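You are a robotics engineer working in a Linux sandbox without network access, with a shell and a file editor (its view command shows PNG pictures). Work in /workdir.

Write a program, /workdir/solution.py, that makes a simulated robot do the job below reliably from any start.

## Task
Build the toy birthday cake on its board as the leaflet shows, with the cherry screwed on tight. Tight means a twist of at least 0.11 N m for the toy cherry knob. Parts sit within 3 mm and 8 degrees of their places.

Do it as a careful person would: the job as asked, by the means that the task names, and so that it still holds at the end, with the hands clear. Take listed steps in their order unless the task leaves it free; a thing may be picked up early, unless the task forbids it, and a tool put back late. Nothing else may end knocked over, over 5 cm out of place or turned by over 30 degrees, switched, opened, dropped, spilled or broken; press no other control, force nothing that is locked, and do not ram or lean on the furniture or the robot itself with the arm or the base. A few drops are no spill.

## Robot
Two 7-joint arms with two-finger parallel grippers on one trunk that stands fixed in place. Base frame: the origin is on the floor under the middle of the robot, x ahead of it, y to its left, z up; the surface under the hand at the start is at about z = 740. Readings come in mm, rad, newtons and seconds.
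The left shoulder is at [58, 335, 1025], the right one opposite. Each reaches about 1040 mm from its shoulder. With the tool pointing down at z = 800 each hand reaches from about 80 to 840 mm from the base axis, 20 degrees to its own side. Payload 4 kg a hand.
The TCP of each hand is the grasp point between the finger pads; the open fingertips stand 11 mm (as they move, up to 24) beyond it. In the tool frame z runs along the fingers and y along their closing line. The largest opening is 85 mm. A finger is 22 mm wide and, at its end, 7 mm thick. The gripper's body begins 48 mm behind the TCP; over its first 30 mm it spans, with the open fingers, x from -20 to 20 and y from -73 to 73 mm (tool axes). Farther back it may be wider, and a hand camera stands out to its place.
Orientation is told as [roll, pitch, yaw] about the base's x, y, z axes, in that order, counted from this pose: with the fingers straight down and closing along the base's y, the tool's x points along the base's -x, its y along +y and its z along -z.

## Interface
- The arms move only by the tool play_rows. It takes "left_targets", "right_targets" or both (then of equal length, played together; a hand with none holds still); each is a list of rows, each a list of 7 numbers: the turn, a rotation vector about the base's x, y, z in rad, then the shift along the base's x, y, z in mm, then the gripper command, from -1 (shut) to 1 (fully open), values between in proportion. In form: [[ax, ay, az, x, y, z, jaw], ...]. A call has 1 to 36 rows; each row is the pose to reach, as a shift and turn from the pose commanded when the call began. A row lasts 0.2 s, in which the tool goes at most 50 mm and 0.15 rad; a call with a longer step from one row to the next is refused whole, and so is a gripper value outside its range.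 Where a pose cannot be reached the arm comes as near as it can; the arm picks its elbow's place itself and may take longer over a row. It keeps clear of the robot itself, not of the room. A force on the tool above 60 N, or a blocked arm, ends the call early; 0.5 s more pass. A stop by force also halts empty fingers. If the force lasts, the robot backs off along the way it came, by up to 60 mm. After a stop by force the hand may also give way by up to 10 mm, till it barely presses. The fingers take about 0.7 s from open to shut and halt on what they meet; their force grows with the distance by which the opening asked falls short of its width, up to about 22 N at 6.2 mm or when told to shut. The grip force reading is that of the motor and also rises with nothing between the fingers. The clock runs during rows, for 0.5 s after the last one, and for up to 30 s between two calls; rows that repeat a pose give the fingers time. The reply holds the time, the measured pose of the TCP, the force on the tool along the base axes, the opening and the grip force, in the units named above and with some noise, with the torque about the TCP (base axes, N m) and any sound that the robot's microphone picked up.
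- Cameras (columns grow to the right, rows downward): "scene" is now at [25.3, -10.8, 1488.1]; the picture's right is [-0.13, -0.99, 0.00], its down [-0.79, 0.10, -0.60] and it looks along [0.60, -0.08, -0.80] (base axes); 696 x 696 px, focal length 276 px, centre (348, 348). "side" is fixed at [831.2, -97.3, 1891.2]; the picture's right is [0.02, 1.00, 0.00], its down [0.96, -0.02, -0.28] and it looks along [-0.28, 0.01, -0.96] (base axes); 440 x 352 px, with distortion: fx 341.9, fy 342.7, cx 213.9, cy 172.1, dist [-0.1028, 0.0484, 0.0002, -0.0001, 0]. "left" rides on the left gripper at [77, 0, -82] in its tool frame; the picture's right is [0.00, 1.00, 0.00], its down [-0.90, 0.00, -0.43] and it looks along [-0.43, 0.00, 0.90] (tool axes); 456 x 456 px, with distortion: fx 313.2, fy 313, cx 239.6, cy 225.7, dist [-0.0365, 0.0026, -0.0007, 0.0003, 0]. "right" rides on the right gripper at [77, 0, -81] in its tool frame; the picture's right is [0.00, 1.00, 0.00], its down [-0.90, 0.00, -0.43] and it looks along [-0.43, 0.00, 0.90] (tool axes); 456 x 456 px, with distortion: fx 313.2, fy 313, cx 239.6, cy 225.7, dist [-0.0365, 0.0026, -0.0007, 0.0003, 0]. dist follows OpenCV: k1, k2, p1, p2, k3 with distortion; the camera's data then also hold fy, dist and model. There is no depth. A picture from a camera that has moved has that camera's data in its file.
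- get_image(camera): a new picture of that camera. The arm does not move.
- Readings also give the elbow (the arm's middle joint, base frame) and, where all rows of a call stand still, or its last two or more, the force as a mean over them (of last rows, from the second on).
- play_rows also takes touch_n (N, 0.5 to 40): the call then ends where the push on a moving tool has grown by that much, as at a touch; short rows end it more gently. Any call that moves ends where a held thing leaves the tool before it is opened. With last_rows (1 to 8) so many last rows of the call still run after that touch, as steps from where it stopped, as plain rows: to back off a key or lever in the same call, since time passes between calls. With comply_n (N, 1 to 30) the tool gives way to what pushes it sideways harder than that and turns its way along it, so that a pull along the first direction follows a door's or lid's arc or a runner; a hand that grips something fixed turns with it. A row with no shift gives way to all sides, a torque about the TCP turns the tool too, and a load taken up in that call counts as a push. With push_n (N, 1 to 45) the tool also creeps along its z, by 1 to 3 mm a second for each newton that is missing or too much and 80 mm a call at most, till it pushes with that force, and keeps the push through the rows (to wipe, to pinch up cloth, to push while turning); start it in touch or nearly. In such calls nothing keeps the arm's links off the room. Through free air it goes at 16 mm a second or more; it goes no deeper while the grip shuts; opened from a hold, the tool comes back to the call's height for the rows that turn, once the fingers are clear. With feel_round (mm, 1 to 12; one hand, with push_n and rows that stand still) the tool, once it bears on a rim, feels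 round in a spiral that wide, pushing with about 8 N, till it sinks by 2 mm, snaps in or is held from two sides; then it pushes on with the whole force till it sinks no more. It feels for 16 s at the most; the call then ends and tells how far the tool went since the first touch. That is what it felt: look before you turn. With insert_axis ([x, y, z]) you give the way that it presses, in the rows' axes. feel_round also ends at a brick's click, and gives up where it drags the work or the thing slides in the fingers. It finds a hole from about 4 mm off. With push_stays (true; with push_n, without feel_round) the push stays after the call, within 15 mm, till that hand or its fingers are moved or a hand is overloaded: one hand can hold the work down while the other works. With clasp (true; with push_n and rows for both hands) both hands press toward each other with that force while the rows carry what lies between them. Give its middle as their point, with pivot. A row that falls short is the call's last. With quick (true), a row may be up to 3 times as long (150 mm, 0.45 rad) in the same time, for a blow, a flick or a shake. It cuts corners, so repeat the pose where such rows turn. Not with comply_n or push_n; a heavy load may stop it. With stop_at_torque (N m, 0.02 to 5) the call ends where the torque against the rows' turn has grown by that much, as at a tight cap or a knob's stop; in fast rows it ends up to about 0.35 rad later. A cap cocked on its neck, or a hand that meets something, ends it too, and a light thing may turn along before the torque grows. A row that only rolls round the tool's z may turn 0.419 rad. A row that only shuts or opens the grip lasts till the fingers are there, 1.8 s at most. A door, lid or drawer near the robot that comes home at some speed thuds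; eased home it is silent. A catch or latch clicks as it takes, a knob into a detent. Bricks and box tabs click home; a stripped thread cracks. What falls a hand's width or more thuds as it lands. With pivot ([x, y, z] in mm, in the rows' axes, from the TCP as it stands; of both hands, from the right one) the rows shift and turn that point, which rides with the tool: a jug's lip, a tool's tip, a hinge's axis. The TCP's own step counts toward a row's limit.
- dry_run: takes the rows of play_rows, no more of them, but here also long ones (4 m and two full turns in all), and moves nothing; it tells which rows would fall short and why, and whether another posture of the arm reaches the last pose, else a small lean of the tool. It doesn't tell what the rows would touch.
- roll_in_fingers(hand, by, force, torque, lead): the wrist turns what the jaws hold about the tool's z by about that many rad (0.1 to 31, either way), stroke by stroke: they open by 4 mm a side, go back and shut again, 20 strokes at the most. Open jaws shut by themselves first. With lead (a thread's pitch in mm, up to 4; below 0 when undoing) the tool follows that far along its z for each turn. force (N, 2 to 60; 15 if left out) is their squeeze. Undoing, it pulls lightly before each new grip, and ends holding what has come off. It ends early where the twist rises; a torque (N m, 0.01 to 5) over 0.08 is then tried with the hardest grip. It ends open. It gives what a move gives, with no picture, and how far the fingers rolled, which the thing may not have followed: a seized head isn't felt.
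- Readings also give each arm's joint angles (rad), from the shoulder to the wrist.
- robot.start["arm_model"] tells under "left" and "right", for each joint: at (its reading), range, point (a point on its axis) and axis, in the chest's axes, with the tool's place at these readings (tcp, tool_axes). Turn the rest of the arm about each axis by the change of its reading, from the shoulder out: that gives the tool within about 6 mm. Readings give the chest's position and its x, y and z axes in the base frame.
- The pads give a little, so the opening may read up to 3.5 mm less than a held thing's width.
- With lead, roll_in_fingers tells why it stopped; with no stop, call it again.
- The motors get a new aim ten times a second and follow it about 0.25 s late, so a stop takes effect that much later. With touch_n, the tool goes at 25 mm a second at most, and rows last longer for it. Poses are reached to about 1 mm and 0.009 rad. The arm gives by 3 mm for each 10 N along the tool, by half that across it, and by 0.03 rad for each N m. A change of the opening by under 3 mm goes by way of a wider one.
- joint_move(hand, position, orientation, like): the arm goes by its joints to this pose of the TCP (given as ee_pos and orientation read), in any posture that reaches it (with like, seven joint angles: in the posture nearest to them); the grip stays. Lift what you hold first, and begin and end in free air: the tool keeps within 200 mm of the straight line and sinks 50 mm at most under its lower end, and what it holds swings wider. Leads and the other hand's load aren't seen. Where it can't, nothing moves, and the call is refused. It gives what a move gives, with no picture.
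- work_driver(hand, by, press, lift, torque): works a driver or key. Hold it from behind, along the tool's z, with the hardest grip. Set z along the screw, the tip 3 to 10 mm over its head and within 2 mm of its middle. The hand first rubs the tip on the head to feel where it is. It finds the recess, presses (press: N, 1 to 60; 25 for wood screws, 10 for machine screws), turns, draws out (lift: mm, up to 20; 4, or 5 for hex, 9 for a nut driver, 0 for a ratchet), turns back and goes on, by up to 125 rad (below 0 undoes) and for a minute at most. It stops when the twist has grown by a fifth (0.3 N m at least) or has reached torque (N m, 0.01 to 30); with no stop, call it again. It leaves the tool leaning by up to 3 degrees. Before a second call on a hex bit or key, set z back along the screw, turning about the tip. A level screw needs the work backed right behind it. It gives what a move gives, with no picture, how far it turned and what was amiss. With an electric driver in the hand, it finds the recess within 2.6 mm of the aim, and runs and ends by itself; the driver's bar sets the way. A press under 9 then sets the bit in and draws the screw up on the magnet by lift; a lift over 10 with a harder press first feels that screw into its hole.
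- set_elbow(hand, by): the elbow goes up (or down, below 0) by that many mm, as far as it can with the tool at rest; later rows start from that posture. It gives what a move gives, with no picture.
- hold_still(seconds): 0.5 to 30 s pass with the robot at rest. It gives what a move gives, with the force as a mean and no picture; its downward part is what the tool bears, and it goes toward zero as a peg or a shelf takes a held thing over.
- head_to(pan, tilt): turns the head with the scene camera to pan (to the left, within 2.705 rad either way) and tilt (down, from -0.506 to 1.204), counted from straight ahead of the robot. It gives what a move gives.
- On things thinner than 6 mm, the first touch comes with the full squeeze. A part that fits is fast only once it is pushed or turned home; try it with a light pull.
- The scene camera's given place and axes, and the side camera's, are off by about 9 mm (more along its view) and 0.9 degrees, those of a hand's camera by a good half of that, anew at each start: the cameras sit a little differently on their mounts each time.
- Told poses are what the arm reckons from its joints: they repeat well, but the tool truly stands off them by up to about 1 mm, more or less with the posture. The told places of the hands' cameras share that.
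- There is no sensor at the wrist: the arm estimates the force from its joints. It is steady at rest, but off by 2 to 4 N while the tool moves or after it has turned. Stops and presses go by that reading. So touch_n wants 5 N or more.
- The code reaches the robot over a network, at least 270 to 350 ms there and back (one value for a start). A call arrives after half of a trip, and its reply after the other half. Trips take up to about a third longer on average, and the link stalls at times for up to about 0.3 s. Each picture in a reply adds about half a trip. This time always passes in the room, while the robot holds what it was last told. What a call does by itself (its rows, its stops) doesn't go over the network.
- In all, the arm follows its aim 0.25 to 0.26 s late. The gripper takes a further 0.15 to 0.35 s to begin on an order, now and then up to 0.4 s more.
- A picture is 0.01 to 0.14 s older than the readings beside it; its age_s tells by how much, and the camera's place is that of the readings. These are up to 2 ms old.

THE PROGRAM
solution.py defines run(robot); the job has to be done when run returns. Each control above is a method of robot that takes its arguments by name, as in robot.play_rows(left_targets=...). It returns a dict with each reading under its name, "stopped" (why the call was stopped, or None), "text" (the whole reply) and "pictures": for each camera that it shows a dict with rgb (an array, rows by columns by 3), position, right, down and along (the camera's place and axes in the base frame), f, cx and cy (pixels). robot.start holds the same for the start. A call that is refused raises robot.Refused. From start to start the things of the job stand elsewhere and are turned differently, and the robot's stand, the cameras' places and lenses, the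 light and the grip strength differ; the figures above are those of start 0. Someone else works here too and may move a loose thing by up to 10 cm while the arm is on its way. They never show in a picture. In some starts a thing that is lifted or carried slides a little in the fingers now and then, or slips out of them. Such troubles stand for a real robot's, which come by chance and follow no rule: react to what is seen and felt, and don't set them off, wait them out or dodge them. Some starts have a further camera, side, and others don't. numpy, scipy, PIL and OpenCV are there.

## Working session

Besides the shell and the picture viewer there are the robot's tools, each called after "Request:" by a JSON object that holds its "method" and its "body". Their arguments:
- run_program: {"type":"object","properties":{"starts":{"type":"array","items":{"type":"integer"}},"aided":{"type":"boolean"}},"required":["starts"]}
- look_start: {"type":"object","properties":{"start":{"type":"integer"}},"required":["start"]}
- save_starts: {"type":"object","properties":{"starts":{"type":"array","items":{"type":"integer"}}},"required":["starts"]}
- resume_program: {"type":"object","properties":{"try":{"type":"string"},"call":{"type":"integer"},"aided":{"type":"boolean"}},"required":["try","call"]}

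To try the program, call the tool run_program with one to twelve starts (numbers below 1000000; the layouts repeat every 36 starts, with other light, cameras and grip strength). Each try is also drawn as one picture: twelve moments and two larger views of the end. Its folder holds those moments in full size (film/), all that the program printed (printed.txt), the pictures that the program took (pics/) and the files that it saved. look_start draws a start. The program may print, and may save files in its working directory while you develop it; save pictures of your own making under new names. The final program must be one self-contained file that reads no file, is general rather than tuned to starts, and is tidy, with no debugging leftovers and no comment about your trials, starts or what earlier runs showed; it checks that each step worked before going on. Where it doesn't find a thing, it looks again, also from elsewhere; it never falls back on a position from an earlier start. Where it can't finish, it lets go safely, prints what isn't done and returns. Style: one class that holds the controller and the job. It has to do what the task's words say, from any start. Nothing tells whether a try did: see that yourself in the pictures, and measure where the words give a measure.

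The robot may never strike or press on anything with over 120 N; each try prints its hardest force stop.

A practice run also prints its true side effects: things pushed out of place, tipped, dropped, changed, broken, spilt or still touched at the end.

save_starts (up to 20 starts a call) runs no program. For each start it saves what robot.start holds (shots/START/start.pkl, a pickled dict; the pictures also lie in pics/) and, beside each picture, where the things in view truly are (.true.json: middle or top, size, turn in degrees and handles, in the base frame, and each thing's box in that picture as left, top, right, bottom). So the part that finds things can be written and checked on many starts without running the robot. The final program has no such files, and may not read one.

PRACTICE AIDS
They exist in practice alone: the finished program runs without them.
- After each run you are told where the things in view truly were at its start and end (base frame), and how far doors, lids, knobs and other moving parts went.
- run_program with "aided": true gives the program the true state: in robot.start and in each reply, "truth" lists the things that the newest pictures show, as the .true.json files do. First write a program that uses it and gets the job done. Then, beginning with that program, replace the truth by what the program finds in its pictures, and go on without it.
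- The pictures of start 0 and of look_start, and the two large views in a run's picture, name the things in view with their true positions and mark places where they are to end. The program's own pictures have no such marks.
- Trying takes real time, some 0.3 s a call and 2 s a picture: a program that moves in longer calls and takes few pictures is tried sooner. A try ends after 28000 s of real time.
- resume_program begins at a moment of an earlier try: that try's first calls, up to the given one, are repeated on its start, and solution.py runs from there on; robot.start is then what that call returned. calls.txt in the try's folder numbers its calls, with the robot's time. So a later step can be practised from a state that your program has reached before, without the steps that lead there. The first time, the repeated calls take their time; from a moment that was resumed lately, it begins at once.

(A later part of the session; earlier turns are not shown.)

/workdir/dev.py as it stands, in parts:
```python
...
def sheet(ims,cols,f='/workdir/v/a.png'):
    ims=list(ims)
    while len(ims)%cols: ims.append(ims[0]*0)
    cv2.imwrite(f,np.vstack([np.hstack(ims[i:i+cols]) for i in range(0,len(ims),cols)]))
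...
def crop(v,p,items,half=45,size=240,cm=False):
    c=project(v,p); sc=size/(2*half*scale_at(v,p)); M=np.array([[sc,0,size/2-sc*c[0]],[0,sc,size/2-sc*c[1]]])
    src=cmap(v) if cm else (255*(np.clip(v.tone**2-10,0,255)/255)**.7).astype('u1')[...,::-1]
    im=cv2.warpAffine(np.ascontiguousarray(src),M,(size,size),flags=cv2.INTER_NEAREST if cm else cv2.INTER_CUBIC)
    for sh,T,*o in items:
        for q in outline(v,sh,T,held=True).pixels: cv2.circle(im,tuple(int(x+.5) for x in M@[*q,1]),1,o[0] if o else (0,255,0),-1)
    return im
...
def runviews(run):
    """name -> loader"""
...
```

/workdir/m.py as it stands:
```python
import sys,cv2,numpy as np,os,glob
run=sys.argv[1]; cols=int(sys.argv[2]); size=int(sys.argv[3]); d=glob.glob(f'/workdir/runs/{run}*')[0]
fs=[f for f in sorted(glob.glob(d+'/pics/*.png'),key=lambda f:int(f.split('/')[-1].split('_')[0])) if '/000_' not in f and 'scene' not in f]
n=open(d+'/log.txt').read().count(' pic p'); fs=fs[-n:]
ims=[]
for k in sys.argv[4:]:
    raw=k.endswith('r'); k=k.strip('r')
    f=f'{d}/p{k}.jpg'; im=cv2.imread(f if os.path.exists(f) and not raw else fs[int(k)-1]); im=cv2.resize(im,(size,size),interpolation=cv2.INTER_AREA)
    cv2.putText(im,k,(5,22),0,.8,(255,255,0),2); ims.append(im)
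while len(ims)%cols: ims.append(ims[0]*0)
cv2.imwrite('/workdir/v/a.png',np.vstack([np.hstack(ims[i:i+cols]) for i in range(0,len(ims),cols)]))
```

```bash
cd /workdir && grep -v '^      ' runs/028_start83/log.txt | awk '/===== cherry/{on=1} on' | head -60; tail -30 runs/028_start83/printed.txt | cut -c1-300; grep -n "heard" runs/028_start83/log.txt | cut -c1-220; grep -n "found berry" runs/028_start83/log.txt | head
```

```text
===== cherry 693.1
  plan 0.1 (direct 0.1) ('right', 0) 0 [ 374.6 -162.1  739.6] pick 0.1 
  confirm p57 sup 0.87 bel 0.87 seen 1.00 [ 0. -0. -0.]
  NOTE emulated drop at 119 mm [510.7 -99.2 913.6]
  DROPPED
  LOST cherry [510.7 -99.2 913.6]
  found cherry 0.74 3 [ 410.9 -201.3  758.1] 111
  NOTE review p58 0.17 [619.8 -49.  868.2] lean 0 | 0.82 [ 410.9 -201.3  758.1] lean 111 | 111
  plan 10.1 (direct inf) ('left', 0) 60 [ 410.9 -201.3  758.1] pick 2.2 ('RELAY', array([580. , 160. , 743.1]), 20)
  confirm p61 sup 0.74 bel 0.74 seen 1.00 [0.8 0.2 0.1]
  astray True [-0.35, 0.17, -0.88, -0.02, 0.69, -0.12, -0.44]
  hold p62 0.51 [ 0.  -0.4 -0. ] -0.0 0.72 [ 0.8 -0.4  0.9] 25.7 SLIPPED
  plan 0.2 (direct 0.2) ('left', 0) 0 [581.1 160.1 739.6] pick 0.0 
  LOST berry [477.7 204.6 739.6]
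  LOST cherry [581.1 160.1 739.6]
  found cherry 0.68 3 [472.4 187.2 739.6] 0
  found berry 0.35 3 [482.4 243.1 754.2] 102
  found berry 0.59 1 [493.6 278.  739.7] 0
  NOTE review p64 0.39 [482.4 243.1 754.2] lean 102 | 0.69 [493.6 278.  739.7] lean 0 | 0
  plan 0.0 (direct 0.0) ('right', 0) 0 [472.4 187.2 739.6] pick 0.0 
  confirm p67 sup 0.68 bel 0.67 seen 1.00 [ 0.3 -0.  -0. ]
  MISSED
  LOST cherry [472.7 187.2 739.6]
  LOST berry [493.6 278.  739.7]
  found cherry 0.71 3 [484.  162.4 739.6] 0
  found berry 0.33 3 [498.7 303.1 754.9] 103
  NOTE review p68 0.00 [619.9 -49.1 863.6] lean 0 | 0.78 [484.  162.4 739.6] lean 0 | 0
  plan 0.0 (direct 0.0) ('right', 0) 0 [484.  162.4 739.6] pick 0.0 
  confirm p71 sup 0.77 bel 0.77 seen 1.00 [ 0.9 -1.5 -0. ]
  setting 0.0
  hold p72 0.62 [0.9 0.4 0.1] 0.0 0.73 [0.6 0.6 0.6] 2.1 
  board p72 sup 0.72 seen 0.76 [-0.2 -0.4 -0.4] sup 0.72 seen 0.76 [-0.2 -0.4 -0.4]
  host sup 0.66 seen 0.09 [ 0.6 -0.4 -0. ]
  left 5.1 SNAG [0. 0.]
  left 5.0 SNAG [1.3 0. ]
  left 5.0 SNAG [-1.3  0. ]
  left 4.8 SNAG [0.  1.3]
  left 5.1 SNAG [ 0.  -1.3]
  left 4.9 SNAG [2.8 0. ]
  left 5.0 SNAG [-2.8  0. ]
  left 4.6 SNAG [4.4 0. ]
  left 4.9 SNAG [-4.4  0. ]
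  NOTE board 0.71 [619.1 -48.8 739.5] 30.5 0.36 [622.7 -50.6 739.7] 33.8
  setting 0.0
  hold p75 0.64 [0.1 0.1 0. ] 0.0 0.69 [-0.5  0.3  0.7] -13.7 
  board p75 sup 0.74 seen 0.75 [ 0.1  0.  -0.5] sup 0.74 seen 0.75 [ 0.1  0.  -0.5]
  host sup 0.75 seen 0.09 [ 0.8 -0.3 -0. ]
  left 5.2 SNAG [0. 0.]
  left 5.1 SNAG [1.3 0. ]
  left 5.1 SNAG [-1.3  0. ]
  left 5.1 SNAG [0.  1.3]
  left 5.2 SNAG [ 0.  -1.3]
  left 4.8 SNAG [2.8 0. ]
  left 5.3 SNAG [-2.8  0. ]
  left 4.9 SNAG [4.4 0. ]
  left 5.3 SNAG [-4.4  0. ]
  NOTE board 0.72 [619.2 -48.6 739.5] 30.6 0.72 [619.2 -48.6 739.4] 30.6
  hold p78 0.60 [-0.1 -0.   0. ] 0.0 0.65 [-0.3 -0.   1. ] -30.1 
  LOST cherry [509.9 120.  739.6]
  LOST berry [498.7 303.1 754.9]
The sponge disc slipped out of the fingers.
Looking for the sponge disc.
The cherry slipped out of the fingers.
Looking for the cherry.
Looking for the cherry.
Looking for the cherry.
Looking for the cherry.
Looking for the berry.
Traceback (most recent call last):
  File "solution.py", line 1770, in run
    CakeBuilder(robot).run()
    ~~~~~~~~~~~~~~~~~~~~~~^^
  File "solution.py", line 1012, in run
    self.install(self.next_part())
    ~~~~~~~~~~~~^^^^^^^^^^^^^^^^^^
  File "solution.py", line 1384, in install
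    self.search(part)
    ~~~~~~~~~~~^^^^^^
  File "solution.py", line 1313, in search
    best = max(best, self.review(spot, part), key=first)
                     ~~~~~~~~~~~^^^^^^^^^^^^
  File "solution.py", line 1284, in review
    log("  NOTE review", views[0].name, *["%.2f %s lean %d |" % (f, T[:3, 3].round(1), lean_of(T) / DEG) for f, T in ranked[1:]], T is not None and int(lean_of(T) / DEG))  # dbg
                                                                    ~^^^^^^^
TypeError: 'NoneType' object is not subscriptable
389:      . 599.6 r 2 [ 569.6 -313.4  874.6] e [-0.1  0.1  0. ] F [1.1 0.3 0.4] Tz -0.24 gap 59.8 f 0.1 >> heard: thud
471:      . 717.5 r 2 [510.9 -99.6 939.6] e [-0.1  0.3  0.3] F [-0.5 -0.1  0.7] Tz -0.15 gap 34.3 f 0.1 >> heard: thud
759:      . 1253.7 r 0 [619.7 -47.8 890.6] e [0. 0. 0.] F [ 0.  -0.1 -0.2] Tz -0.23 gap 44.1 f 0.0 >> heard: thud >> fingers rolled: 6.283 >> strokes: 3
69:  found berry 0.73 10 [761.4  26.8 739.7] 0
70:  found berry 0.62 5 [477.7 204.6 739.6] 0
71:  found berry 0.51 3 [397.4 108.  739.6] 0
527:  found berry 0.35 3 [482.4 243.1 754.2] 102
528:  found berry 0.59 1 [493.6 278.  739.7] 0
557:  found berry 0.33 3 [498.7 303.1 754.9] 103
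682:  found berry NONE
724:  found berry NONE
834:  found berry NONE
835:  found berry NONE
```

```bash
cd /workdir && python3 m.py 028_start83 4 456 61 62 63 64 82 83 84 72 && grep -n "" runs/028_start83/log.txt | sed -n '495,522p' | cut -c1-170
```

```text
495:      . 768.8 l 10 [ 386.7 -204.6  762. ] e [0.4 0.2 0.1] F [-0.1  0.1 -1.9] Tz -0.18 gap 43.8 f 0.1 8
496:      . 770.6 l 2 [ 386.8 -204.5  762. ] e [0.2 0.1 0.2] F [-0.1 -0.2 -1.8] Tz -0.16 gap 32.9 f 41.7
497:      . 772.7 l 6 [ 386.7 -204.6  812. ] e [-0.1  0.5 -0.2] F [ 0.3 -0.6 -2.2] Tz -0.11 gap 32.9 f 41.9
498:      . 777.8 l 21 [583.  165.1 879.6] e [ 0.2 -0.2  0.9] F [ 0.3 -1.8 -3.1] Tz -0.43 gap 31.5 f 41.6
499:  astray True [-0.35, 0.17, -0.88, -0.02, 0.69, -0.12, -0.44]
500:      . 780.0 l 6 [ 583.   165.  1019.6] e [-0.3 -0.  -0.1] F [-0.4 -1.  -3.1] Tz -0.32 gap 31.5 f 41.9
501:      . 784.5 l 1 [ 583.   165.1 1019.6] e [ 0.5 -0.1 -0.4] F [-0.4 -0.3 -2.6] Tz -0.26 gap 31.5 f 42.0
502:      . 788.0 l 13 [583.  165.1 797.7] e [ 0.6 -0.   0.3] F [ 0.2 -1.1 -2.3] Tz -0.42 gap 31.5 f 41.6
503:      pic p62 left 31.5 [0.07, -0.41, -0.27]
504:  hold p62 0.51 [ 0.  -0.4 -0. ] -0.0 0.72 [ 0.8 -0.4  0.9] 25.7 SLIPPED
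505:      . 790.7 l 5 [585.5 168.9 781. ] e [0.5 0.7 1.5] F [ 0.2 -0.9  0.7] Tz -0.42 gap 31.5 f 41.4
506:      . 792.2 l 6 [585.5 168.9 761. ] e [ 1.1 -0.2 20.4] F [-1.6  0.1  1.2] Tz 0.32 gap 31.5 f 41.6 6 >> stopped in row 3 (left hand): the force on the tool changed b
507:      . 793.5 l 2 [586.6 168.7 778.9] e [-0.2  0.1  2.3] F [-1.7  0.1  6.7] Tz 0.28 gap 31.5 f 42.3
508:      . 795.5 l 2 [586.6 168.7 778.9] e [-0.3  0.2  2.2] F [-0.6  0.1  1.1] Tz 0.13 gap 39.2 f 0.1
509:      . 797.2 l 4 [586.6 168.7 828.9] e [-1.4  0.4 -0.6] F [-0.3 -0.8 -0.3] Tz -0.1 gap 39.2 f 0.0
510:  plan 0.2 (direct 0.2) ('left', 0) 0 [581.1 160.1 739.6] pick 0.0 
511:      . 802.0 l 17 [581.1 160.1 889.6] e [ 0.4  0.1 -0. ] F [-0.1  0.3 -0.2] Tz 0.28 gap 39.2 f 0.0
512:      . 804.3 l 7 [581.1 160.1 816.2] e [-0.2  0.3 -0.3] F [-1.  -0.5  0.5] Tz 0.38 gap 85.0 f 0.1
513:      pic p63 left 85.0 [0.14, -0.63, 0.02]
514:  LOST berry [477.7 204.6 739.6]
515:      . 811.0 l 25 [493.6 149.1 973.7] e [-0.2  0.2 -0.8] F [-0.5 -0.1  0.5] Tz 0.11 gap 85.0 f 0.1
516:      . 813.3 l 7 [ 464.4  145.4 1001.7] e [ 0.1 -0.3 -0. ] F [-0.6  0.   0.5] Tz 0.2 gap 85.0 f 0.1
517:      . 815.0 l 4 [ 464.4  145.4 1001.7] e [ 0.2 -0.4 -0. ] F [-1.5  0.1  0.2] Tz 0.16 gap 85.0 f 0.0
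518:      pic p64 left 85.0 [-0.17, 0.15, 0.46]
519:      . 819.4 l 14 [ 535.8  187.1 1001.7] e [0.4 0.5 0.5] F [-0.3 -1.   0.8] Tz 0.15 gap 85.0 f 0.0
520:      . 821.1 l 4 [ 535.8  187.1 1001.7] e [-0.   0.2 -0.8] F [-0.9 -0.5  1.1] Tz 0.22 gap 85.0 f 0.0
521:      pic p65 left 85.0 [-0.28, -0.47, -0.0]
522:      . 825.4 l 14 [ 499.2  261.3 1001.7] e [-0.2 -0.2 -0.1] F [0.3 0.3 0.3] Tz 0.2 gap 85.0 f 0.1
```

View /workdir/v/a.png

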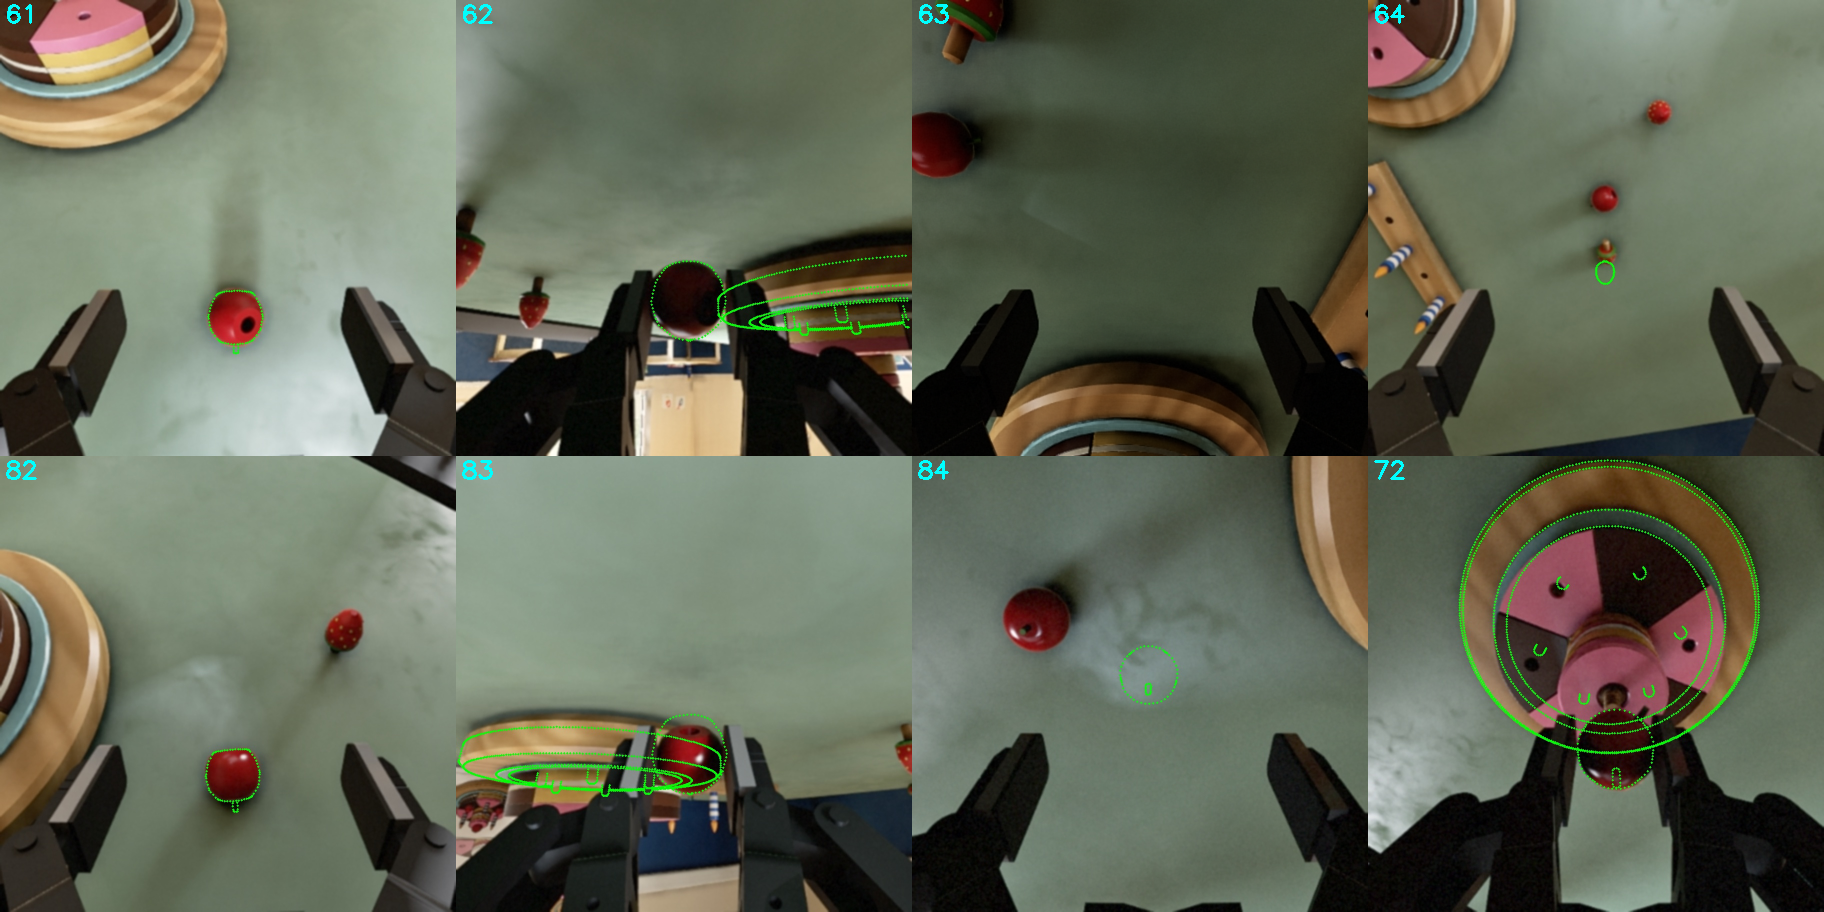

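```bash
cd /workdir && cat src/a_geo.py
```

```text
"""Builds the toy birthday cake on its board, in the leaflet's order.

Lengths are in mm and angles in rad. A pose is a 4 x 4 matrix in the base frame. A part's own
frame has its origin at the foot of its axis (of its hole, for a slice) and its z upward.
"""
from contextlib import suppress
from itertools import product
from operator import attrgetter, itemgetter
from types import SimpleNamespace as Record

import cv2
import numpy as np
from numpy.linalg import inv, norm
from scipy import ndimage
from scipy.optimize import linear_sum_assignment
from scipy.spatial import cKDTree
from scipy.spatial.transform import Rotation
from scipy.special import expit

DEG = np.pi / 180
UP = np.array([0.0, 0.0, 1.0])
first, support_of = itemgetter(0), attrgetter("support")


# ---------------------------------------------------------------- poses

def unit(v):
    return v / np.maximum(norm(v, axis=-1, keepdims=True), 1e-12)


def wrap(angle, period=2 * np.pi):
    return (angle + period / 2) % period - period / 2


def pose(shift=(0, 0, 0), turn=(0, 0, 0)):
    T = np.eye(4)
    T[:3, :3] = cv2.Rodrigues(np.array(turn, float))[0]
    T[:3, 3] = shift
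    return T


def spin(yaw, shift=(0, 0, 0)):
    return pose(shift, (0, 0, yaw))


def nudged(T, shift=(0, 0, 0), turn=(0, 0, 0), about=None):
    """T turned about a point (its origin if none is given) and shifted, in base axes."""
    about = T[:3, 3] if about is None else about
    return pose(about + shift, turn) @ pose(-about) @ T


def raised(T, height):
    return nudged(T, height * UP)


def apply(T, points):
    return np.asarray(points) @ T[:3, :3].T + T[:3, 3]


def turn_between(A, B):
    return Rotation.from_matrix(B[:3, :3] @ A[:3, :3].T).as_rotvec()


def yaw_of(T):
    return np.arctan2(T[1, 0] - T[0, 1], T[0, 0] + T[1, 1])


def lean_of(T):
    return np.arccos(np.clip(T[2, 2], -1, 1))


def apart(A, B):
    """The level distance between two poses."""
    return norm(A[:2, 3] - B[:2, 3])


# ---------------------------------------------------------------- shapes

def circle(radius, z, count=32, at=(0, 0)):
    a = np.arange(count) * 2 * np.pi / count
    return np.c_[at[0] + radius * np.cos(a), at[1] + radius * np.sin(a), np.full(count, z)]


def solid(rings, creases=()):
    """A convex body through a stack of rings, with points along its edges.

    The rings named in creases show as edges even inside the silhouette.
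    """
    def flat(*arrays):
        return np.concatenate([a.reshape(-1, 3) for a in arrays])

    corners = np.array(rings, float)
    following = np.roll(corners, -1, 1)
    sides = unit(np.cross(following[1:] - corners[:-1], corners[1:] - following[:-1]))
    lid = np.broadcast_to(unit(np.cross(corners[0], following[0]).sum(0)), corners[:1].shape)
    faces = np.concatenate([-lid if len(sides) else lid, sides, lid])
    crease = np.zeros(corners.shape[:2], bool)
    crease[list(creases)] = True
    starts = flat(corners, corners[:-1])
    along = flat(following, corners[1:]) - starts
    counts = np.maximum(1, np.round(norm(along, axis=1) / 2)).astype(int)
    edge = np.repeat(np.arange(len(starts)), counts)
    share = (np.arange(len(edge)) - (np.cumsum(counts) - counts)[edge] + 0.5) / counts[edge]
    normals = flat(sides, -UP, UP)
    return Record(
        corners=flat(corners), points=starts[edge] + share[:, None] * along[edge],
        steps=(along / counts[:, None])[edge], normals=normals, opaque=len(sides) > 0,
        offsets=(normals * flat(corners[:-1], corners[0, 0], corners[-1, 0])).sum(1),
        faces=np.stack([flat(faces[:-1], sides), flat(faces[1:], np.roll(sides, 1, 1))])[:, edge],
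        crease=np.r_[crease.ravel(), np.zeros(sides.size // 3, bool)][edge])


def lathe(profile, creases=(), count=32, at=(0, 0)):
    return solid([circle(radius, z, count, at) for radius, z in profile], creases)


def rim(radius, z, count=24):
    """A circle on an upper face, such as the mouth of a hole."""
    return lathe([(radius, z)], [0], count)


PEG_CIRCLE = 53.0
BOARD_TOP = 30.0
BOARD_RADIUS = 115.0
TIER, STRIPE = 36.0, 14.3
PEG, PIN = 12.0, 14.0
STUD_TOP = 106.0
THREAD, PITCH = 6.8, 1.2
TIGHT = 0.11
RACK_FLOOR, RACK_TOP = 6.0, 22.0
SLOTS = [spin(k * 60 * DEG) @ pose((PEG_CIRCLE, 0, BOARD_TOP)) for k in range(6)]


def slice_shape(T):
    arc = np.linspace(-29.4, 29.4, 13) * DEG
    plan = np.r_[[[26.6, 14.4], [26.6, -14.4]], 76.3 * np.c_[np.cos(arc), np.sin(arc)]]
    rings = [apply(T, np.c_[plan - [PEG_CIRCLE, 0], np.full(len(plan), z)]) for z in (0, TIER)]
    mouths = circle(5, TIER, 24), circle(5, 0, 24)[::-1]
    return [solid(rings, [0, 1])] + [solid([apply(T, mouth)], [0]) for mouth in mouths]


def disc_shape(height):
    return [lathe([(27, 0), (28, 1), (28, height - 1.5), (26.5, height)], count=60), rim(8, height)]


CORE = [solid([apply(spin(30 * DEG), circle(28.9, z, 6)) for z in (0, TIER)], [1]),
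        lathe([(7, TIER), (7, 92), (5, 94)], count=24),
        lathe([(4, 94), (4, 104.7), (2.7, STUD_TOP)], count=20)]
CHERRY = [lathe([(10, 0), (13.1, 5), (14.9, 12), (13.6, 19), (9.9, 24), (6, 25)], count=40),
          lathe([(1.3, 25), (1.3, 32)], count=8)]
BERRY = [lathe([(9.3, PIN), (11, 15.2), (11.1, 21), (10.8, 25.5), (9.9, 29.2), (7.4, 36.2), (1.9, 41.9)]),
         lathe([(2.4, 0.8), (3.9, 2.2), (3.9, PIN)], count=16)]
CANDLE = [lathe([(6.5, PIN), (6.5, 56)], count=24),
          lathe([(2, 56), (4.5, 61.6), (0.5, 74.5)], count=16)]
PLATE = [lathe([(BOARD_RADIUS, 14.3), (BOARD_RADIUS, 26.5), (111, 30.3)], [2], 120),
         rim(77.55, 33, 120), rim(87.25, 33.4, 120)]
PEGS = [lathe([(3.9, BOARD_TOP), (3.9, 40.3), (2.4, 41.8)], count=16, at=slot[:2, 3])
        for slot in SLOTS]


def new_kind(shape, colour, grips, step, entry, rests=(), most_tilt=61):
    """What is known of a sort of part.

    step: the turn after which it is alike again (0 if round); entry: how far it slides home;
    rests: the poses in which it can lie on the table, besides upright.
    """
    corners = np.concatenate([s.corners for s in shape])
    rests = [np.eye(4)] + [raised(T, -apply(T, corners)[:, 2].min()) for T in rests]
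    return Record(shape=shape, colour=colour, grips=grips, step=step * DEG, entry=entry, rests=rests,
                  most_tilt=most_tilt * DEG, cloud=cloud_of(shape), height=corners[:, 2].max(),
                  radius=norm(corners[:, :2], axis=1).max(),
                  middle=np.array([0, 0, np.mean(shape[0].corners[[0, -1], 2])]))


def pinch(width, height, cost=0.0, line=None, places=True):
    """A way to hold a part.

    line: for flat sides, a pose in the part whose x is the closing line; height: of the fingertips,
    over that pose or the part's foot; places: whether the part can be set into the cake so.
    """
    return Record(width=width, height=height, cost=cost, places=places, flat=line is not None,
                  frame=np.eye(4) if line is None else line)


def fallen(degrees):
    return pose(turn=(0, degrees * DEG, 0))


def cloud_of(shape, spacing=5.0):
    """Points spread over a shape, for telling how near the hand comes to it."""
    points = np.concatenate([s.corners for s in shape] + [s.points for s in shape] + [np.zeros((1, 3))])
    return points[np.unique(np.round(points / spacing), axis=0, return_index=True)[1]]


BOARD_CLOUD = cloud_of(PLATE + PEGS + [rim(100, BOARD_TOP), rim(BOARD_RADIUS, 5)])
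SLICE = slice_shape(np.eye(4))
TURNED_OVER = pose(TIER * UP, (np.pi, 0, 0))
SLICE_GRIPS = [pinch(50, 14, 0, pose((-1.55, 0, 0))), pinch(50, 21, 0.5, pose((-1.55, 0, 0))),
               pinch(65, 12, 1.5, spin(120 * DEG, (-2.8, -9.35, 0)), False),
               pinch(65, 12, 1.5, spin(60 * DEG, (-2.8, 9.35, 0)), False),
               pinch(TIER, -12, 1, pose((0, 0, TIER / 2), (0, np.pi / 2, 0)), False)]
SLICE_RESTS = [pose(turn=(-side * 90 * DEG, 0, 0)) @ spin(-side * 30 * DEG) for side in (1, -1)]
SLICE_RESTS += [fallen(90), fallen(-90), fallen(180)]
# Let go at this lean, the cherry rocks upright by itself.
TIPPED = pose(3.5 * UP, (0, 20 * DEG, 0))
KINDS = {
    "chocolate slice": new_kind(SLICE, "brown", SLICE_GRIPS, 360, PEG, SLICE_RESTS),
    "pink slice": new_kind(SLICE, "pink", SLICE_GRIPS, 360, TIER, SLICE_RESTS),
    "core": new_kind(CORE, "white", [pinch(14, 62)], 60, TIER, [fallen(90)]),
    "sponge disc": new_kind(disc_shape(14), "yellow", [pinch(56, 3), pinch(56, 6, 0.5)], 0, 70),
    "jam disc": new_kind(disc_shape(9), "red", [pinch(56, 1.5)], 0, 56),
    "cream disc": new_kind(disc_shape(9), "white", [pinch(56, 1.5)], 0, 47),
    "icing disc": new_kind(disc_shape(12), "pink", [pinch(56, 2)], 0, 24),
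    "cherry": new_kind(CHERRY, "red", [pinch(30, 3)], 0, 8, [fallen(110)], most_tilt=1),
    "berry": new_kind(BERRY, "red", [pinch(22, 16)], 0, PIN, [fallen(100)]),
    "candle": new_kind(CANDLE, "blue", [pinch(13, 32), pinch(13, 42, 0.5)], 0, PIN, [fallen(90)]),
}


# ---------------------------------------------------------------- the arms and hands

SIDE = {"left": 1, "right": -1}
DOWNWARD = np.diag([-1.0, 1.0, -1.0, 1.0])
UPPER_ARM, FOREARM, WRIST_TO_TCP = 420.8, 314.3, 309.5
REACH = 727.0
WORK_X, WORK_Y = (240, 1000), 700
FULL_GAP = 85.2
ROUND_PART, LET_GO, SQUEEZE = 14.0, 9.0, 13.0
# Offsets across and along the closing line at which a part that snags is tried in turn.
FEELING = [(0, 0), (1.3, 0), (-1.3, 0), (0, 1.3), (0, -1.3), (2.8, 0), (-2.8, 0), (4.4, 0), (-4.4, 0)]
MOUNT = pose((77, 0, -81.8), (0, -0.4447, 0)) @ spin(90 * DEG)


def tool_pose(position, yaw, tilt=0.0):
    """The tool pointing down, then leant about its closing line (above 0: the camera sinks)."""
    return spin(yaw, position) @ pose(turn=(0, -tilt, 0)) @ DOWNWARD


PARKED = {hand: tool_pose((330, 450 * side, 1050), np.pi) for hand, side in SIDE.items()}
# The views of the left half of the table: x and y looked at, the tool's yaw and tilt, the distance.
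SCAN = [(730, 300, 70, 5, 400), (480, 100, 130, -15, 400), (750, 170, 180, -25, 410),
        (740, 430, 200, -25, 410), (480, 380, 200, -10, 410)]


def viewpoint(target, distance, yaw, tilt):
    """The tool pose at which its camera looks at the target from that far."""
    T = tool_pose((0, 0, 0), yaw, tilt)
    return nudged(T, target - apply(T @ MOUNT, (0, 0, distance)))


def wrist_of(hand, T):
    """From the shoulder to the wrist."""
    return T[:3, 3] - WRIST_TO_TCP * T[:3, 2] - (60, 330 * SIDE[hand], 1025)


def bearing(hand, point):
    return np.arctan2(point[1] - 330 * SIDE[hand], point[0] - 60)


def posture(hand, T):
    """The joint angles, nearly, that give this tool pose with the elbow straight up."""
    wrist = wrist_of(hand, T)
    length, swing = norm(wrist), np.arctan2(wrist[1], wrist[0])
    bend = (length ** 2 - UPPER_ARM ** 2 - FOREARM ** 2) / (2 * UPPER_ARM * FOREARM)
    elbow = np.arccos(np.clip(bend, -1, 1))
    lift = np.arccos(wrist[2] / length) - np.arctan2(FOREARM * np.sin(elbow),
                                                     UPPER_ARM + FOREARM * np.cos(elbow))
    M = pose(turn=(0, -lift - elbow, 0)) @ spin(-swing) @ T
    side = SIDE[hand]
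    return np.array([-side * swing, lift, 0, elbow, side * np.arctan2(M[1, 2], M[0, 2]),
                     lean_of(M), side * np.arctan2(-M[2, 1], M[2, 0])])


def strain(hand, T):
    """0 for an easy pose, rising toward the arm's limits, and infinite beyond them."""
    q = posture(hand, T)
    used = np.array([(norm(wrist_of(hand, T)) - REACH) / 40, (q[3] - 2.4) / 0.2,
                     (abs(q[4]) - 1.5) / 0.5, (0.25 - q[5]) / 0.25, (q[5] - 1.95) / 0.2,
                     (abs(q[6]) - 2.9) / 0.3]) + 1
    return np.inf if used.max() > 1 else float((np.maximum(used, 0) ** 2).sum())


def within_reach(hand, T):
    """T, drawn level toward the shoulder as far as the arm's length asks."""
    wrist = wrist_of(hand, T)
    excess = norm(wrist[:2]) - np.sqrt(max(REACH ** 2 - wrist[2] ** 2, 0)) + 0.01
    return nudged(T, -max(excess, 0) * unit(wrist * (1, 1, 0)))


def fingertip(gap):
    """How far the fingertips stand beyond the TCP at this opening."""
    return np.interp(gap, (0, 21, 42, 53, 64, 75, FULL_GAP), (24.4, 24.4, 22.5, 20.7, 18.3, 15.1, 11.35))


def pads(gap):
    """The faces of the finger pads that a hand's camera sees."""
    inner, tip = gap / 2 + 0.2, fingertip(gap)
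    profile = [(7.3, tip - 37.45), (11, tip - 37.45), (11, tip - 4.6), (9.65, tip - 1.4), (6.4, tip)]
    rubber = [(x, inner, z) for x, z in profile[1:]] + [(-x, inner, z) for x, z in profile[:0:-1]]
    metal = [[(x, inner + 6.62, z) for x, z in strip] + [(x, inner + 1.35, z) for x, z in strip[::-1]]
             for strip in (profile[:2], profile[1:4])]
    return [solid([np.multiply(face, (1, side, 1))[::side]], [0])
            for face in [rubber] + metal for side in (1, -1)]


def hand_boxes(gap):
    """Boxes round the hand's y > 0 half, from the pad back to the wrist and the cameras."""
    y, tip = gap / 2, fingertip(gap)
    return np.array([
        [(-11, y, tip - 38), (11, y + 7, tip)],
        [(-8, y + 6, tip - 32), (8, y + 16, tip - 5)],
        [(-20, y + 1, tip - 42), (20, y + 24, tip - 29)],
        [(-20, min(y, 25), tip - 62), (20, min(y + 45, 75), tip - 40)],
        [(-20, 0, -100), (20, 75, -48)],
        [(-45, 0, -330), (45, 45, -78)],
        [(20, 0, -125), (100, 24, -66)],
        [(20, 0, -210), (85, 50, -135)]], float)


def finger_shapes(gap):
    """The corners of what a hand camera sees of its own hand."""
    boxes = hand_boxes(gap)[:5]
    boxes[2:, :, 0] *= np.array([0.7, 0.85, 1])[:, None]
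    boxes[4, 1, 2] -= 7
    return [Record(corners=np.array(list(product(*box.T))) * (1, side, 1))
            for box in boxes for side in (1, -1)]


def hand_clearance(T, gap, points):
    """The least distance from the hand to the points; below 0 where one is inside it."""
    local = apply(inv(T), points)
    local[:, 1] = abs(local[:, 1])
    local = local[(local[:, 0] > -70) & (local[:, 0] < 125) & (local[:, 1] < 100) & (local[:, 2] < 50)]
    if not len(local):
        return 25.0
    boxes = hand_boxes(gap)
    beyond = np.maximum(boxes[:, None, 0] - local, local - boxes[:, None, 1])
    return min(25.0, (norm(np.maximum(beyond, 0), axis=2) + np.minimum(beyond.max(2), 0)).min())


def hand_bottom(T, gap):
    """The height of the hand's lowest point behind the fingers."""
    corners = [c for low, high in hand_boxes(gap)[2:] for c in product(*zip(low, high))]
    return apply(T, np.r_[corners, np.multiply(corners, (1, -1, 1))])[:, 2].min()
```

```bash
cd /workdir && for f in $(grep -l "found cherry .* 1[0-9][0-9]$" runs/*/log.txt); do echo "## $f"; grep -v '^      ' $f | awk '/===== cherry/{on=1} /===== berry/{on=0} on' | grep -v "rolled\|left [0-9]\|host\|board" | cut -c1-140 | head -24; done 2>&1 | tail -150
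```

```text
## runs/019_start6/log.txt
===== cherry 955.2
  plan 0.3 (direct 0.3) ('right', 0) 0 [ 423.6 -284.6  739.6] pick 0.1 
  confirm p43 sup 0.93 bel 0.92 seen 1.00 [ 0.4 -0.1 -0. ]
  NOTE emulated drop at 119 mm [559.8 -55.2 913.1]
  DROPPED
  LOST cherry [559.8 -55.2 913.1]
  found cherry NONE
  NOTE review p44 0.17 [619.9  48.8 870.2] lean 0 | False
  found cherry 0.86 3 [ 478.7 -307.8  758.8] 111
  found cherry 0.83 3 [ 479.5 -310.3  758.3] 109
  NOTE review p52 0.00 [620.3  48.6 863.4] lean 0 | 0.92 [ 479.5 -310.3  758.3] lean 109 | 109
  plan 36.8 (direct inf) ('right', 0) 112 [ 479.5 -310.3  758.3] pick 0.1 ('RELAY', array([390. ,  90. , 758.8]), 110)
  confirm p55 sup 0.95 bel 0.95 seen 1.00 [-0.4  0.1 -0.1]
  hold p56 0.61 [1.  0.1 0.2] 0.0 0.87 [-1.   0.1  2.2] 2.5 SLIPPED
  plan 36.8 (direct inf) ('right', 0) 112 [389.9  89.8 759.9] pick 0.0 ('RELAY', array([390. ,  90. , 758.8]), 110)
  confirm p57 sup 0.95 bel 0.95 seen 1.00 [-1.  -1.5 -1.2]
  hold p58 0.60 [1.  0.  0.1] 0.0 0.88 [-0.1  0.   2. ] -0.3 SLIPPED
  plan 36.7 (direct inf) ('right', 0) 112 [390.3  89.7 759.8] pick 0.0 ('RELAY', array([390. ,  90. , 758.8]), 110)
  confirm p59 sup 0.91 bel 0.90 seen 1.00 [ 1.7 -2.2 -0.6]
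  hold p60 0.83 [ 0.5 -0.   0.1] 0.0 0.86 [-0.  -0.1  0.4] 1.0 
  plan 36.7 (direct inf) ('right', 0) 112 [389.9  90.  758.9] pick 0.0 ('RELAY', array([390. ,  90. , 758.8]), 110)
  confirm p61 sup 0.93 bel 0.93 seen 1.00 [ 0.2 -1.4 -0.9]
  hold p62 0.78 [0.4 0.1 0.1] -0.0 0.85 [-1.  -0.   1.4] 2.7 
  plan 36.8 (direct inf) ('right', 0) 112 [390.   89.9 758.5] pick 0.0 ('RELAY', array([390. ,  90. , 758.8]), 110)
## runs/020_start6/log.txt
===== cherry 674.5
  plan 0.3 (direct 0.3) ('right', 0) 0 [ 423.6 -284.6  739.6] pick 0.1 
  confirm p1 sup 0.93 bel 0.93 seen 1.00 [ 0.5 -0.3 -0. ]
  NOTE emulated drop at 59 mm [589.9  -2.4 913. ]
  DROPPED
  LOST cherry [589.9  -2.4 913. ]
  found cherry NONE
  NOTE review p2 0.20 [620.   48.6 870. ] lean 0 | 0.83 [595.6   5.1 823.9] lean 125 | 125
  plan 41.9 (direct inf) ('left', 0) -142 [595.6   5.1 823.9] pick 4.3 ('RELAY', array([ 530. , -130. ,  758.8]), 110)
  astray True [-0.3, 0.14, -0.85, -0.03, 0.73, 0.03, -0.38]
  swing left [ 588.9   -2.2 1019.6] [-0.1 -0.4  0.3] None
  confirm p5 sup 0.89 bel 0.00 seen 1.00 [ 0.4 -1.4  1.1]
  hold p6 0.68 [ 0.4 -0.   0. ] -0.0 0.82 [ 0.8 -0.  -2.8] -24.8 
  plan 11.1 (direct inf) ('right', 0) -82 [ 529.5 -130.2  758.6] pick 1.3 ('RELAY', array([380. ,  90. , 743.1]), 20)
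  confirm p7 sup 0.79 bel 0.79 seen 1.00 [-1.3 -3.2 -2.4]
  hold p8 0.66 [ 0.5 -0.1  0. ] 0.0 0.82 [ 1.1 -0.   0.4] 29.4 SLIPPED
  plan 0.0 (direct 0.0) ('left', 0) 0 [380.1  90.2 739.6] pick 0.0 
  astray True [1.06, -0.07, 1.0, 0.03, 0.08, -0.0, -0.08]
  swing right [ 330. -450. 1050.] [-0.3 -0.5  0. ] None
  confirm p9 sup 0.24 bel 0.00 seen 1.00 [-9.6 -3.2  0. ]
  LOST cherry [380.1  90.2 739.6]
  found cherry 0.8 3 [371.5 122.7 758.8] 110
  NOTE review p10 0.00 [620.4  48.7 863.2] lean 0 | 0.87 [371.5 122.7 758.8] lean 110 | 110
  plan 10.1 (direct inf) ('left', 0) -68 [371.5 122.7 758.8] pick 1.5 ('RELAY', array([ 530. , -130. ,  743.1]), 20)
## runs/028_start83/log.txt
===== cherry 693.1
  plan 0.1 (direct 0.1) ('right', 0) 0 [ 374.6 -162.1  739.6] pick 0.1 
  confirm p57 sup 0.87 bel 0.87 seen 1.00 [ 0. -0. -0.]
  NOTE emulated drop at 119 mm [510.7 -99.2 913.6]
  DROPPED
  LOST cherry [510.7 -99.2 913.6]
  found cherry 0.74 3 [ 410.9 -201.3  758.1] 111
  NOTE review p58 0.17 [619.8 -49.  868.2] lean 0 | 0.82 [ 410.9 -201.3  758.1] lean 111 | 111
  plan 10.1 (direct inf) ('left', 0) 60 [ 410.9 -201.3  758.1] pick 2.2 ('RELAY', array([580. , 160. , 743.1]), 20)
  confirm p61 sup 0.74 bel 0.74 seen 1.00 [0.8 0.2 0.1]
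  astray True [-0.35, 0.17, -0.88, -0.02, 0.69, -0.12, -0.44]
  hold p62 0.51 [ 0.  -0.4 -0. ] -0.0 0.72 [ 0.8 -0.4  0.9] 25.7 SLIPPED
  plan 0.2 (direct 0.2) ('left', 0) 0 [581.1 160.1 739.6] pick 0.0 
  LOST berry [477.7 204.6 739.6]
  LOST cherry [581.1 160.1 739.6]
  found cherry 0.68 3 [472.4 187.2 739.6] 0
  found berry 0.35 3 [482.4 243.1 754.2] 102
  found berry 0.59 1 [493.6 278.  739.7] 0
  NOTE review p64 0.39 [482.4 243.1 754.2] lean 102 | 0.69 [493.6 278.  739.7] lean 0 | 0
  plan 0.0 (direct 0.0) ('right', 0) 0 [472.4 187.2 739.6] pick 0.0 
  confirm p67 sup 0.68 bel 0.67 seen 1.00 [ 0.3 -0.  -0. ]
  MISSED
  LOST cherry [472.7 187.2 739.6]
  LOST berry [493.6 278.  739.7]
```

```bash
cd /workdir && for d in runs/02[4-7]*; do if [ -f $d/log.txt ]; then awk -v d=$d '/^=====/{p=$2" "$3} /DROPPED/{print d, "DROP", p} /LOST/{print d, $0}' $d/log.txt; else grep -H "slipped\|Looking" $d/printed.txt; fi; done | cut -c1-110; for s in 74 75 78 79 82 84; do echo "## $s"; grep -v '^      ' runs/028_start$s/log.txt | tail -12 | cut -c1-170; done
```

```text
runs/024_start13   LOST cream disc [ 902.9 -355.5  739.9]
runs/024_start18   LOST pink slice [450.4   9.5 740. ]
runs/024_start22   LOST pink slice [ 441.3 -111.1  740.3]
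runs/024_start22 DROP pink slice
runs/024_start22   LOST pink slice [ 346.1 -148.2  845.8]
runs/024_start22   LOST berry [380.1  -0.3 755.6]
runs/024_start28   LOST chocolate slice [384.6 307.4 739.6]
runs/024_start29 DROP cream disc
runs/024_start29   LOST cream disc [ 834.7 -489.6  790.2]
runs/024_start34   LOST chocolate slice [574.6 176.1 769.6]
runs/024_start34 DROP icing disc
runs/024_start34   LOST icing disc [666.  -84.4 902.2]
runs/025_start36/printed.txt:Looking for a chocolate slice.
runs/025_start36/printed.txt:Looking for a chocolate slice.
runs/025_start36/printed.txt:Looking for a chocolate slice.
runs/025_start37/printed.txt:Looking for a pink slice.
runs/025_start38/printed.txt:A chocolate slice slipped out of the fingers.
runs/025_start38/printed.txt:Looking for a chocolate slice.
runs/025_start40/printed.txt:Looking for a sponge disc.
runs/025_start40/printed.txt:A icing disc slipped out of the fingers.
runs/025_start40/printed.txt:Looking for a icing disc.
runs/025_start41/printed.txt:Looking for a jam disc.
runs/025_start42/printed.txt:Looking for a jam disc.
runs/025_start43/printed.txt:Looking for a chocolate slice.
runs/025_start44/printed.txt:Looking for a chocolate slice.
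runs/025_start47/printed.txt:Looking for a cream disc.
runs/026_start47 DROP berry 1085.7
runs/026_start47   LOST berry [540.8  37.6 920. ]
runs/026_start48   LOST chocolate slice [653.7 383.2 739.5]
runs/026_start53   LOST chocolate slice [334.9  -3.2 739.2]
runs/026_start53   LOST chocolate slice [574.2 -23.6 769.2]
runs/026_start53   LOST chocolate slice [ 619.6 -102.8  769.2]
runs/026_start55   LOST chocolate slice [530.4 127.7 740.6]
runs/026_start55 DROP core 483.8
runs/026_start55   LOST core [ 568.5 -549.7  792.4]
runs/026_start55 DROP jam disc
runs/026_start55   LOST jam disc [ 604.1 -191.5  917.8]
runs/026_start57   LOST pink slice [438.6 179.5 739.8]
runs/027_start61   LOST pink slice [463.3 101.7 739.5]
runs/027_start65   LOST pink slice [ 490.6 -328.7  740. ]
runs/027_start65   LOST candle [ 573.8 -176.1  792. ]
runs/027_start66   LOST pink slice [ 726.1 -482.4  740.1]
runs/027_start69   LOST pink slice [ 588.  -185.8  739.7]
runs/027_start70   LOST berry [600.1 463.8 739.5]
runs/027_start70   LOST berry [480.3  -0.1 766.1]
runs/027_start71 DROP chocolate slice
runs/027_start71   LOST chocolate slice [945.6 332.  788.7]
runs/027_start71 DROP pink slice
runs/027_start71   LOST pink slice [486.   56.3 790.5]
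runs/027_start73   LOST jam disc [ 682.4 -358.6  740.5]
## 74
  hold p53 0.86 [0.1 0.1 0.1] -0.2 0.85 [ 0.3  0.2 -0.3] -1.0 
  board p53 sup 0.73 seen 0.75 [-0.   0.1 -0.1] sup 0.73 seen 0.75 [-0.   0.1 -0.1]
  host sup 0.68 seen 0.10 [ 0.2 -0.5  0. ]
  left 0.9  [0. 0.]
  seated p54 sup 0.92 bel 0.92 seen 0.89 [0.3 0.  0. ] lean 0.0 | sup 0.98 bel 0.98 seen 0.88 [ 0.5 -0.5  1.3] lean 0.3 |
===== sponge disc 634.6
  plan 0.0 (direct 0.0) ('right', 0) 0 [ 607.6 -273.5  738.7] pick 0.0 
  confirm p55 sup 0.89 bel 0.89 seen 1.00 [0.6 0.2 0. ]
  setting 0.0
  DROPPED
  LOST sponge disc [618.9 -49.6 924.3]
  found sponge disc NONE
## 75
  hold p135 0.70 [ 0.8  0.1 -0.1] -0.1 0.73 [ 1.3  0.1 -0.7] -0.1 
  board p135 sup 0.50 seen 0.43 [ 0.2 -0.5  0.1] sup 0.50 seen 0.44 [-0.1 -1.  -0. ]
  left 0.8  [0.5 0. ]
  seated p136 sup 0.74 bel 0.73 seen 0.88 [ 0.1 -0.1 -0. ] lean 0.0 | sup 0.86 bel 0.85 seen 0.80 [-0.7 -0.7 -3.2] lean 0.9 |
===== candle 2120.6
  plan 0.3 (direct 0.3) ('left', 0) 0 [731.2 427.2 745.7] pick 0.0 
  confirm p137 sup 0.82 bel 0.81 seen 1.00 [ 0.  -1.  -0.8]
  NOTE emulated drop at 174 mm [694.1 197.  895. ]
  DROPPED
  LOST candle [694.1 197.  895. ]
  found candle NONE
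  found candle 0.35 1 [694.4 199.5 745.8] 0
## 78
  hold p39 0.67 [ 0.1 -0.1  0. ] 0.1 0.80 [ 0.6  0.4 -1.3] 1.4 
  board p39 sup 0.72 seen 0.67 [ 0.2  0.5 -0.1] sup 0.72 seen 0.67 [ 0.2  0.5 -0.1]
  host sup 0.95 seen 0.13 [ 0.7 -0.5 -0. ]
  left 1.2  [0. 0.]
  seated p40 sup 0.90 bel 0.90 seen 0.92 [0.6 0.1 0. ] lean 0.0 | sup 0.94 bel 0.94 seen 0.92 [0.5 0.1 0.2] lean 2.4 |
===== jam disc 536.0
  plan 0.1 (direct 0.1) ('right', 0) 7 [ 695.6 -314.8  740.1] pick 0.0 
  confirm p41 sup 0.84 bel 0.83 seen 1.00 [ 0.3 -0.1 -0.1]
  NOTE emulated drop at 257 mm [ 672.8 -202.8  918.1]
  DROPPED
  LOST jam disc [ 672.8 -202.8  918.1]
  found jam disc NONE
## 79
  pressed 0.0 
===== berry 1083.6
  plan 13.0 (direct 36.5) ('left', 0) -15 [849.5 261.  740.2] pick 0.7 ('RELAY', array([560. , 100. , 740.2]), 0)
  confirm p71 sup 0.90 bel 0.89 seen 1.00 [ 0.4 -0.  -0. ]
  hold p72 0.91 [ 0.4 -0.  -0. ] -0.0 0.92 [ 1.5 -0.1 -2.6] 2.7 
  plan 0.0 (direct 0.0) ('right', 0) 0 [559.5 100.  740.2] pick 0.0 
  astray True [1.18, -0.08, 1.12, 0.03, 0.09, 0.0, -0.09]
  confirm p73 sup 0.83 bel 0.81 seen 1.00 [-0.1  1.  -0. ]
  NOTE emulated drop at 144 mm [586.3 -11.8 920.5]
  DROPPED
  LOST berry [586.3 -11.8 920.5]
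  found berry NONE
## 82
  host sup 0.49 seen 0.05 [ 0.3 -0.4 -0. ]
  left 1.1  [0. 0.]
  seated p62 sup 0.85 bel 0.85 seen 0.96 [ 0.5  0.5 -0. ] lean 0.0 | sup 0.85 bel 0.85 seen 0.96 [ 0.5  0.5 -0.1] lean 0.3 |
===== cherry 824.8
  plan 0.0 (direct 0.0) ('right', 0) 0 [ 507.8 -224.5  740.7] pick 0.0 
  confirm p63 sup 0.84 bel 0.83 seen 1.00 [ 0.1 -0.2 -0. ]
  NOTE emulated drop at 118 mm [ 555.9 -149.9  914.5]
  DROPPED
  LOST cherry [ 555.9 -149.9  914.5]
  astray True [0.5, 0.14, 1.02, 0.02, -0.6, 0.14, 0.43]
  found cherry NONE
  found cherry NONE
## 84
  hold p53 0.85 [ 0.  -0.1  0. ] 0.1 0.85 [-0.  -0.1  0.2] 0.6 
  board p53 sup 0.70 seen 0.76 [ 0.3 -0.4 -0.3] sup 0.70 seen 0.76 [ 0.3 -0.4 -0.3]
  host sup 0.74 seen 0.07 [ 0.4  0.3 -0. ]
  left 1.6  [0. 0.]
  seated p54 sup 0.85 bel 0.85 seen 0.96 [0.4 0.1 0. ] lean 0.0 | sup 0.82 bel 0.82 seen 0.96 [ 0.6  0.  -0.1] lean 1.9 |
===== cherry 648.0
  plan 0.2 (direct 0.2) ('right', 0) 0 [ 405.2 -387.9  740. ] pick 0.2 
  confirm p55 sup 0.97 bel 0.97 seen 1.00 [ 0.1  0.2 -0. ]
  NOTE emulated drop at 57 mm [590.1 -97.6 912.9]
  DROPPED
  LOST cherry [590.1 -97.6 912.9]
  found cherry NONE
```

```bash
cd /workdir && cat > t4.py <<'E'
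from dev import *
get,st=runviews('028_start83')
ims=[]
for n0,p in((58,(410.9,-201.3,754)),(64,(472.4,187.2,754)),(68,(484,162.4,754)),(79,(502.6,113.7,754)),(85,(379,-46.4,754))):
    for i in range(4):
        v=get(n0+i); ims.append(crop(v,np.array(p),[],half=32,size=220))
sheet(ims,8)
E
OMP_NUM_THREADS=1 python3 t4.py
```

```text
(no output)
```

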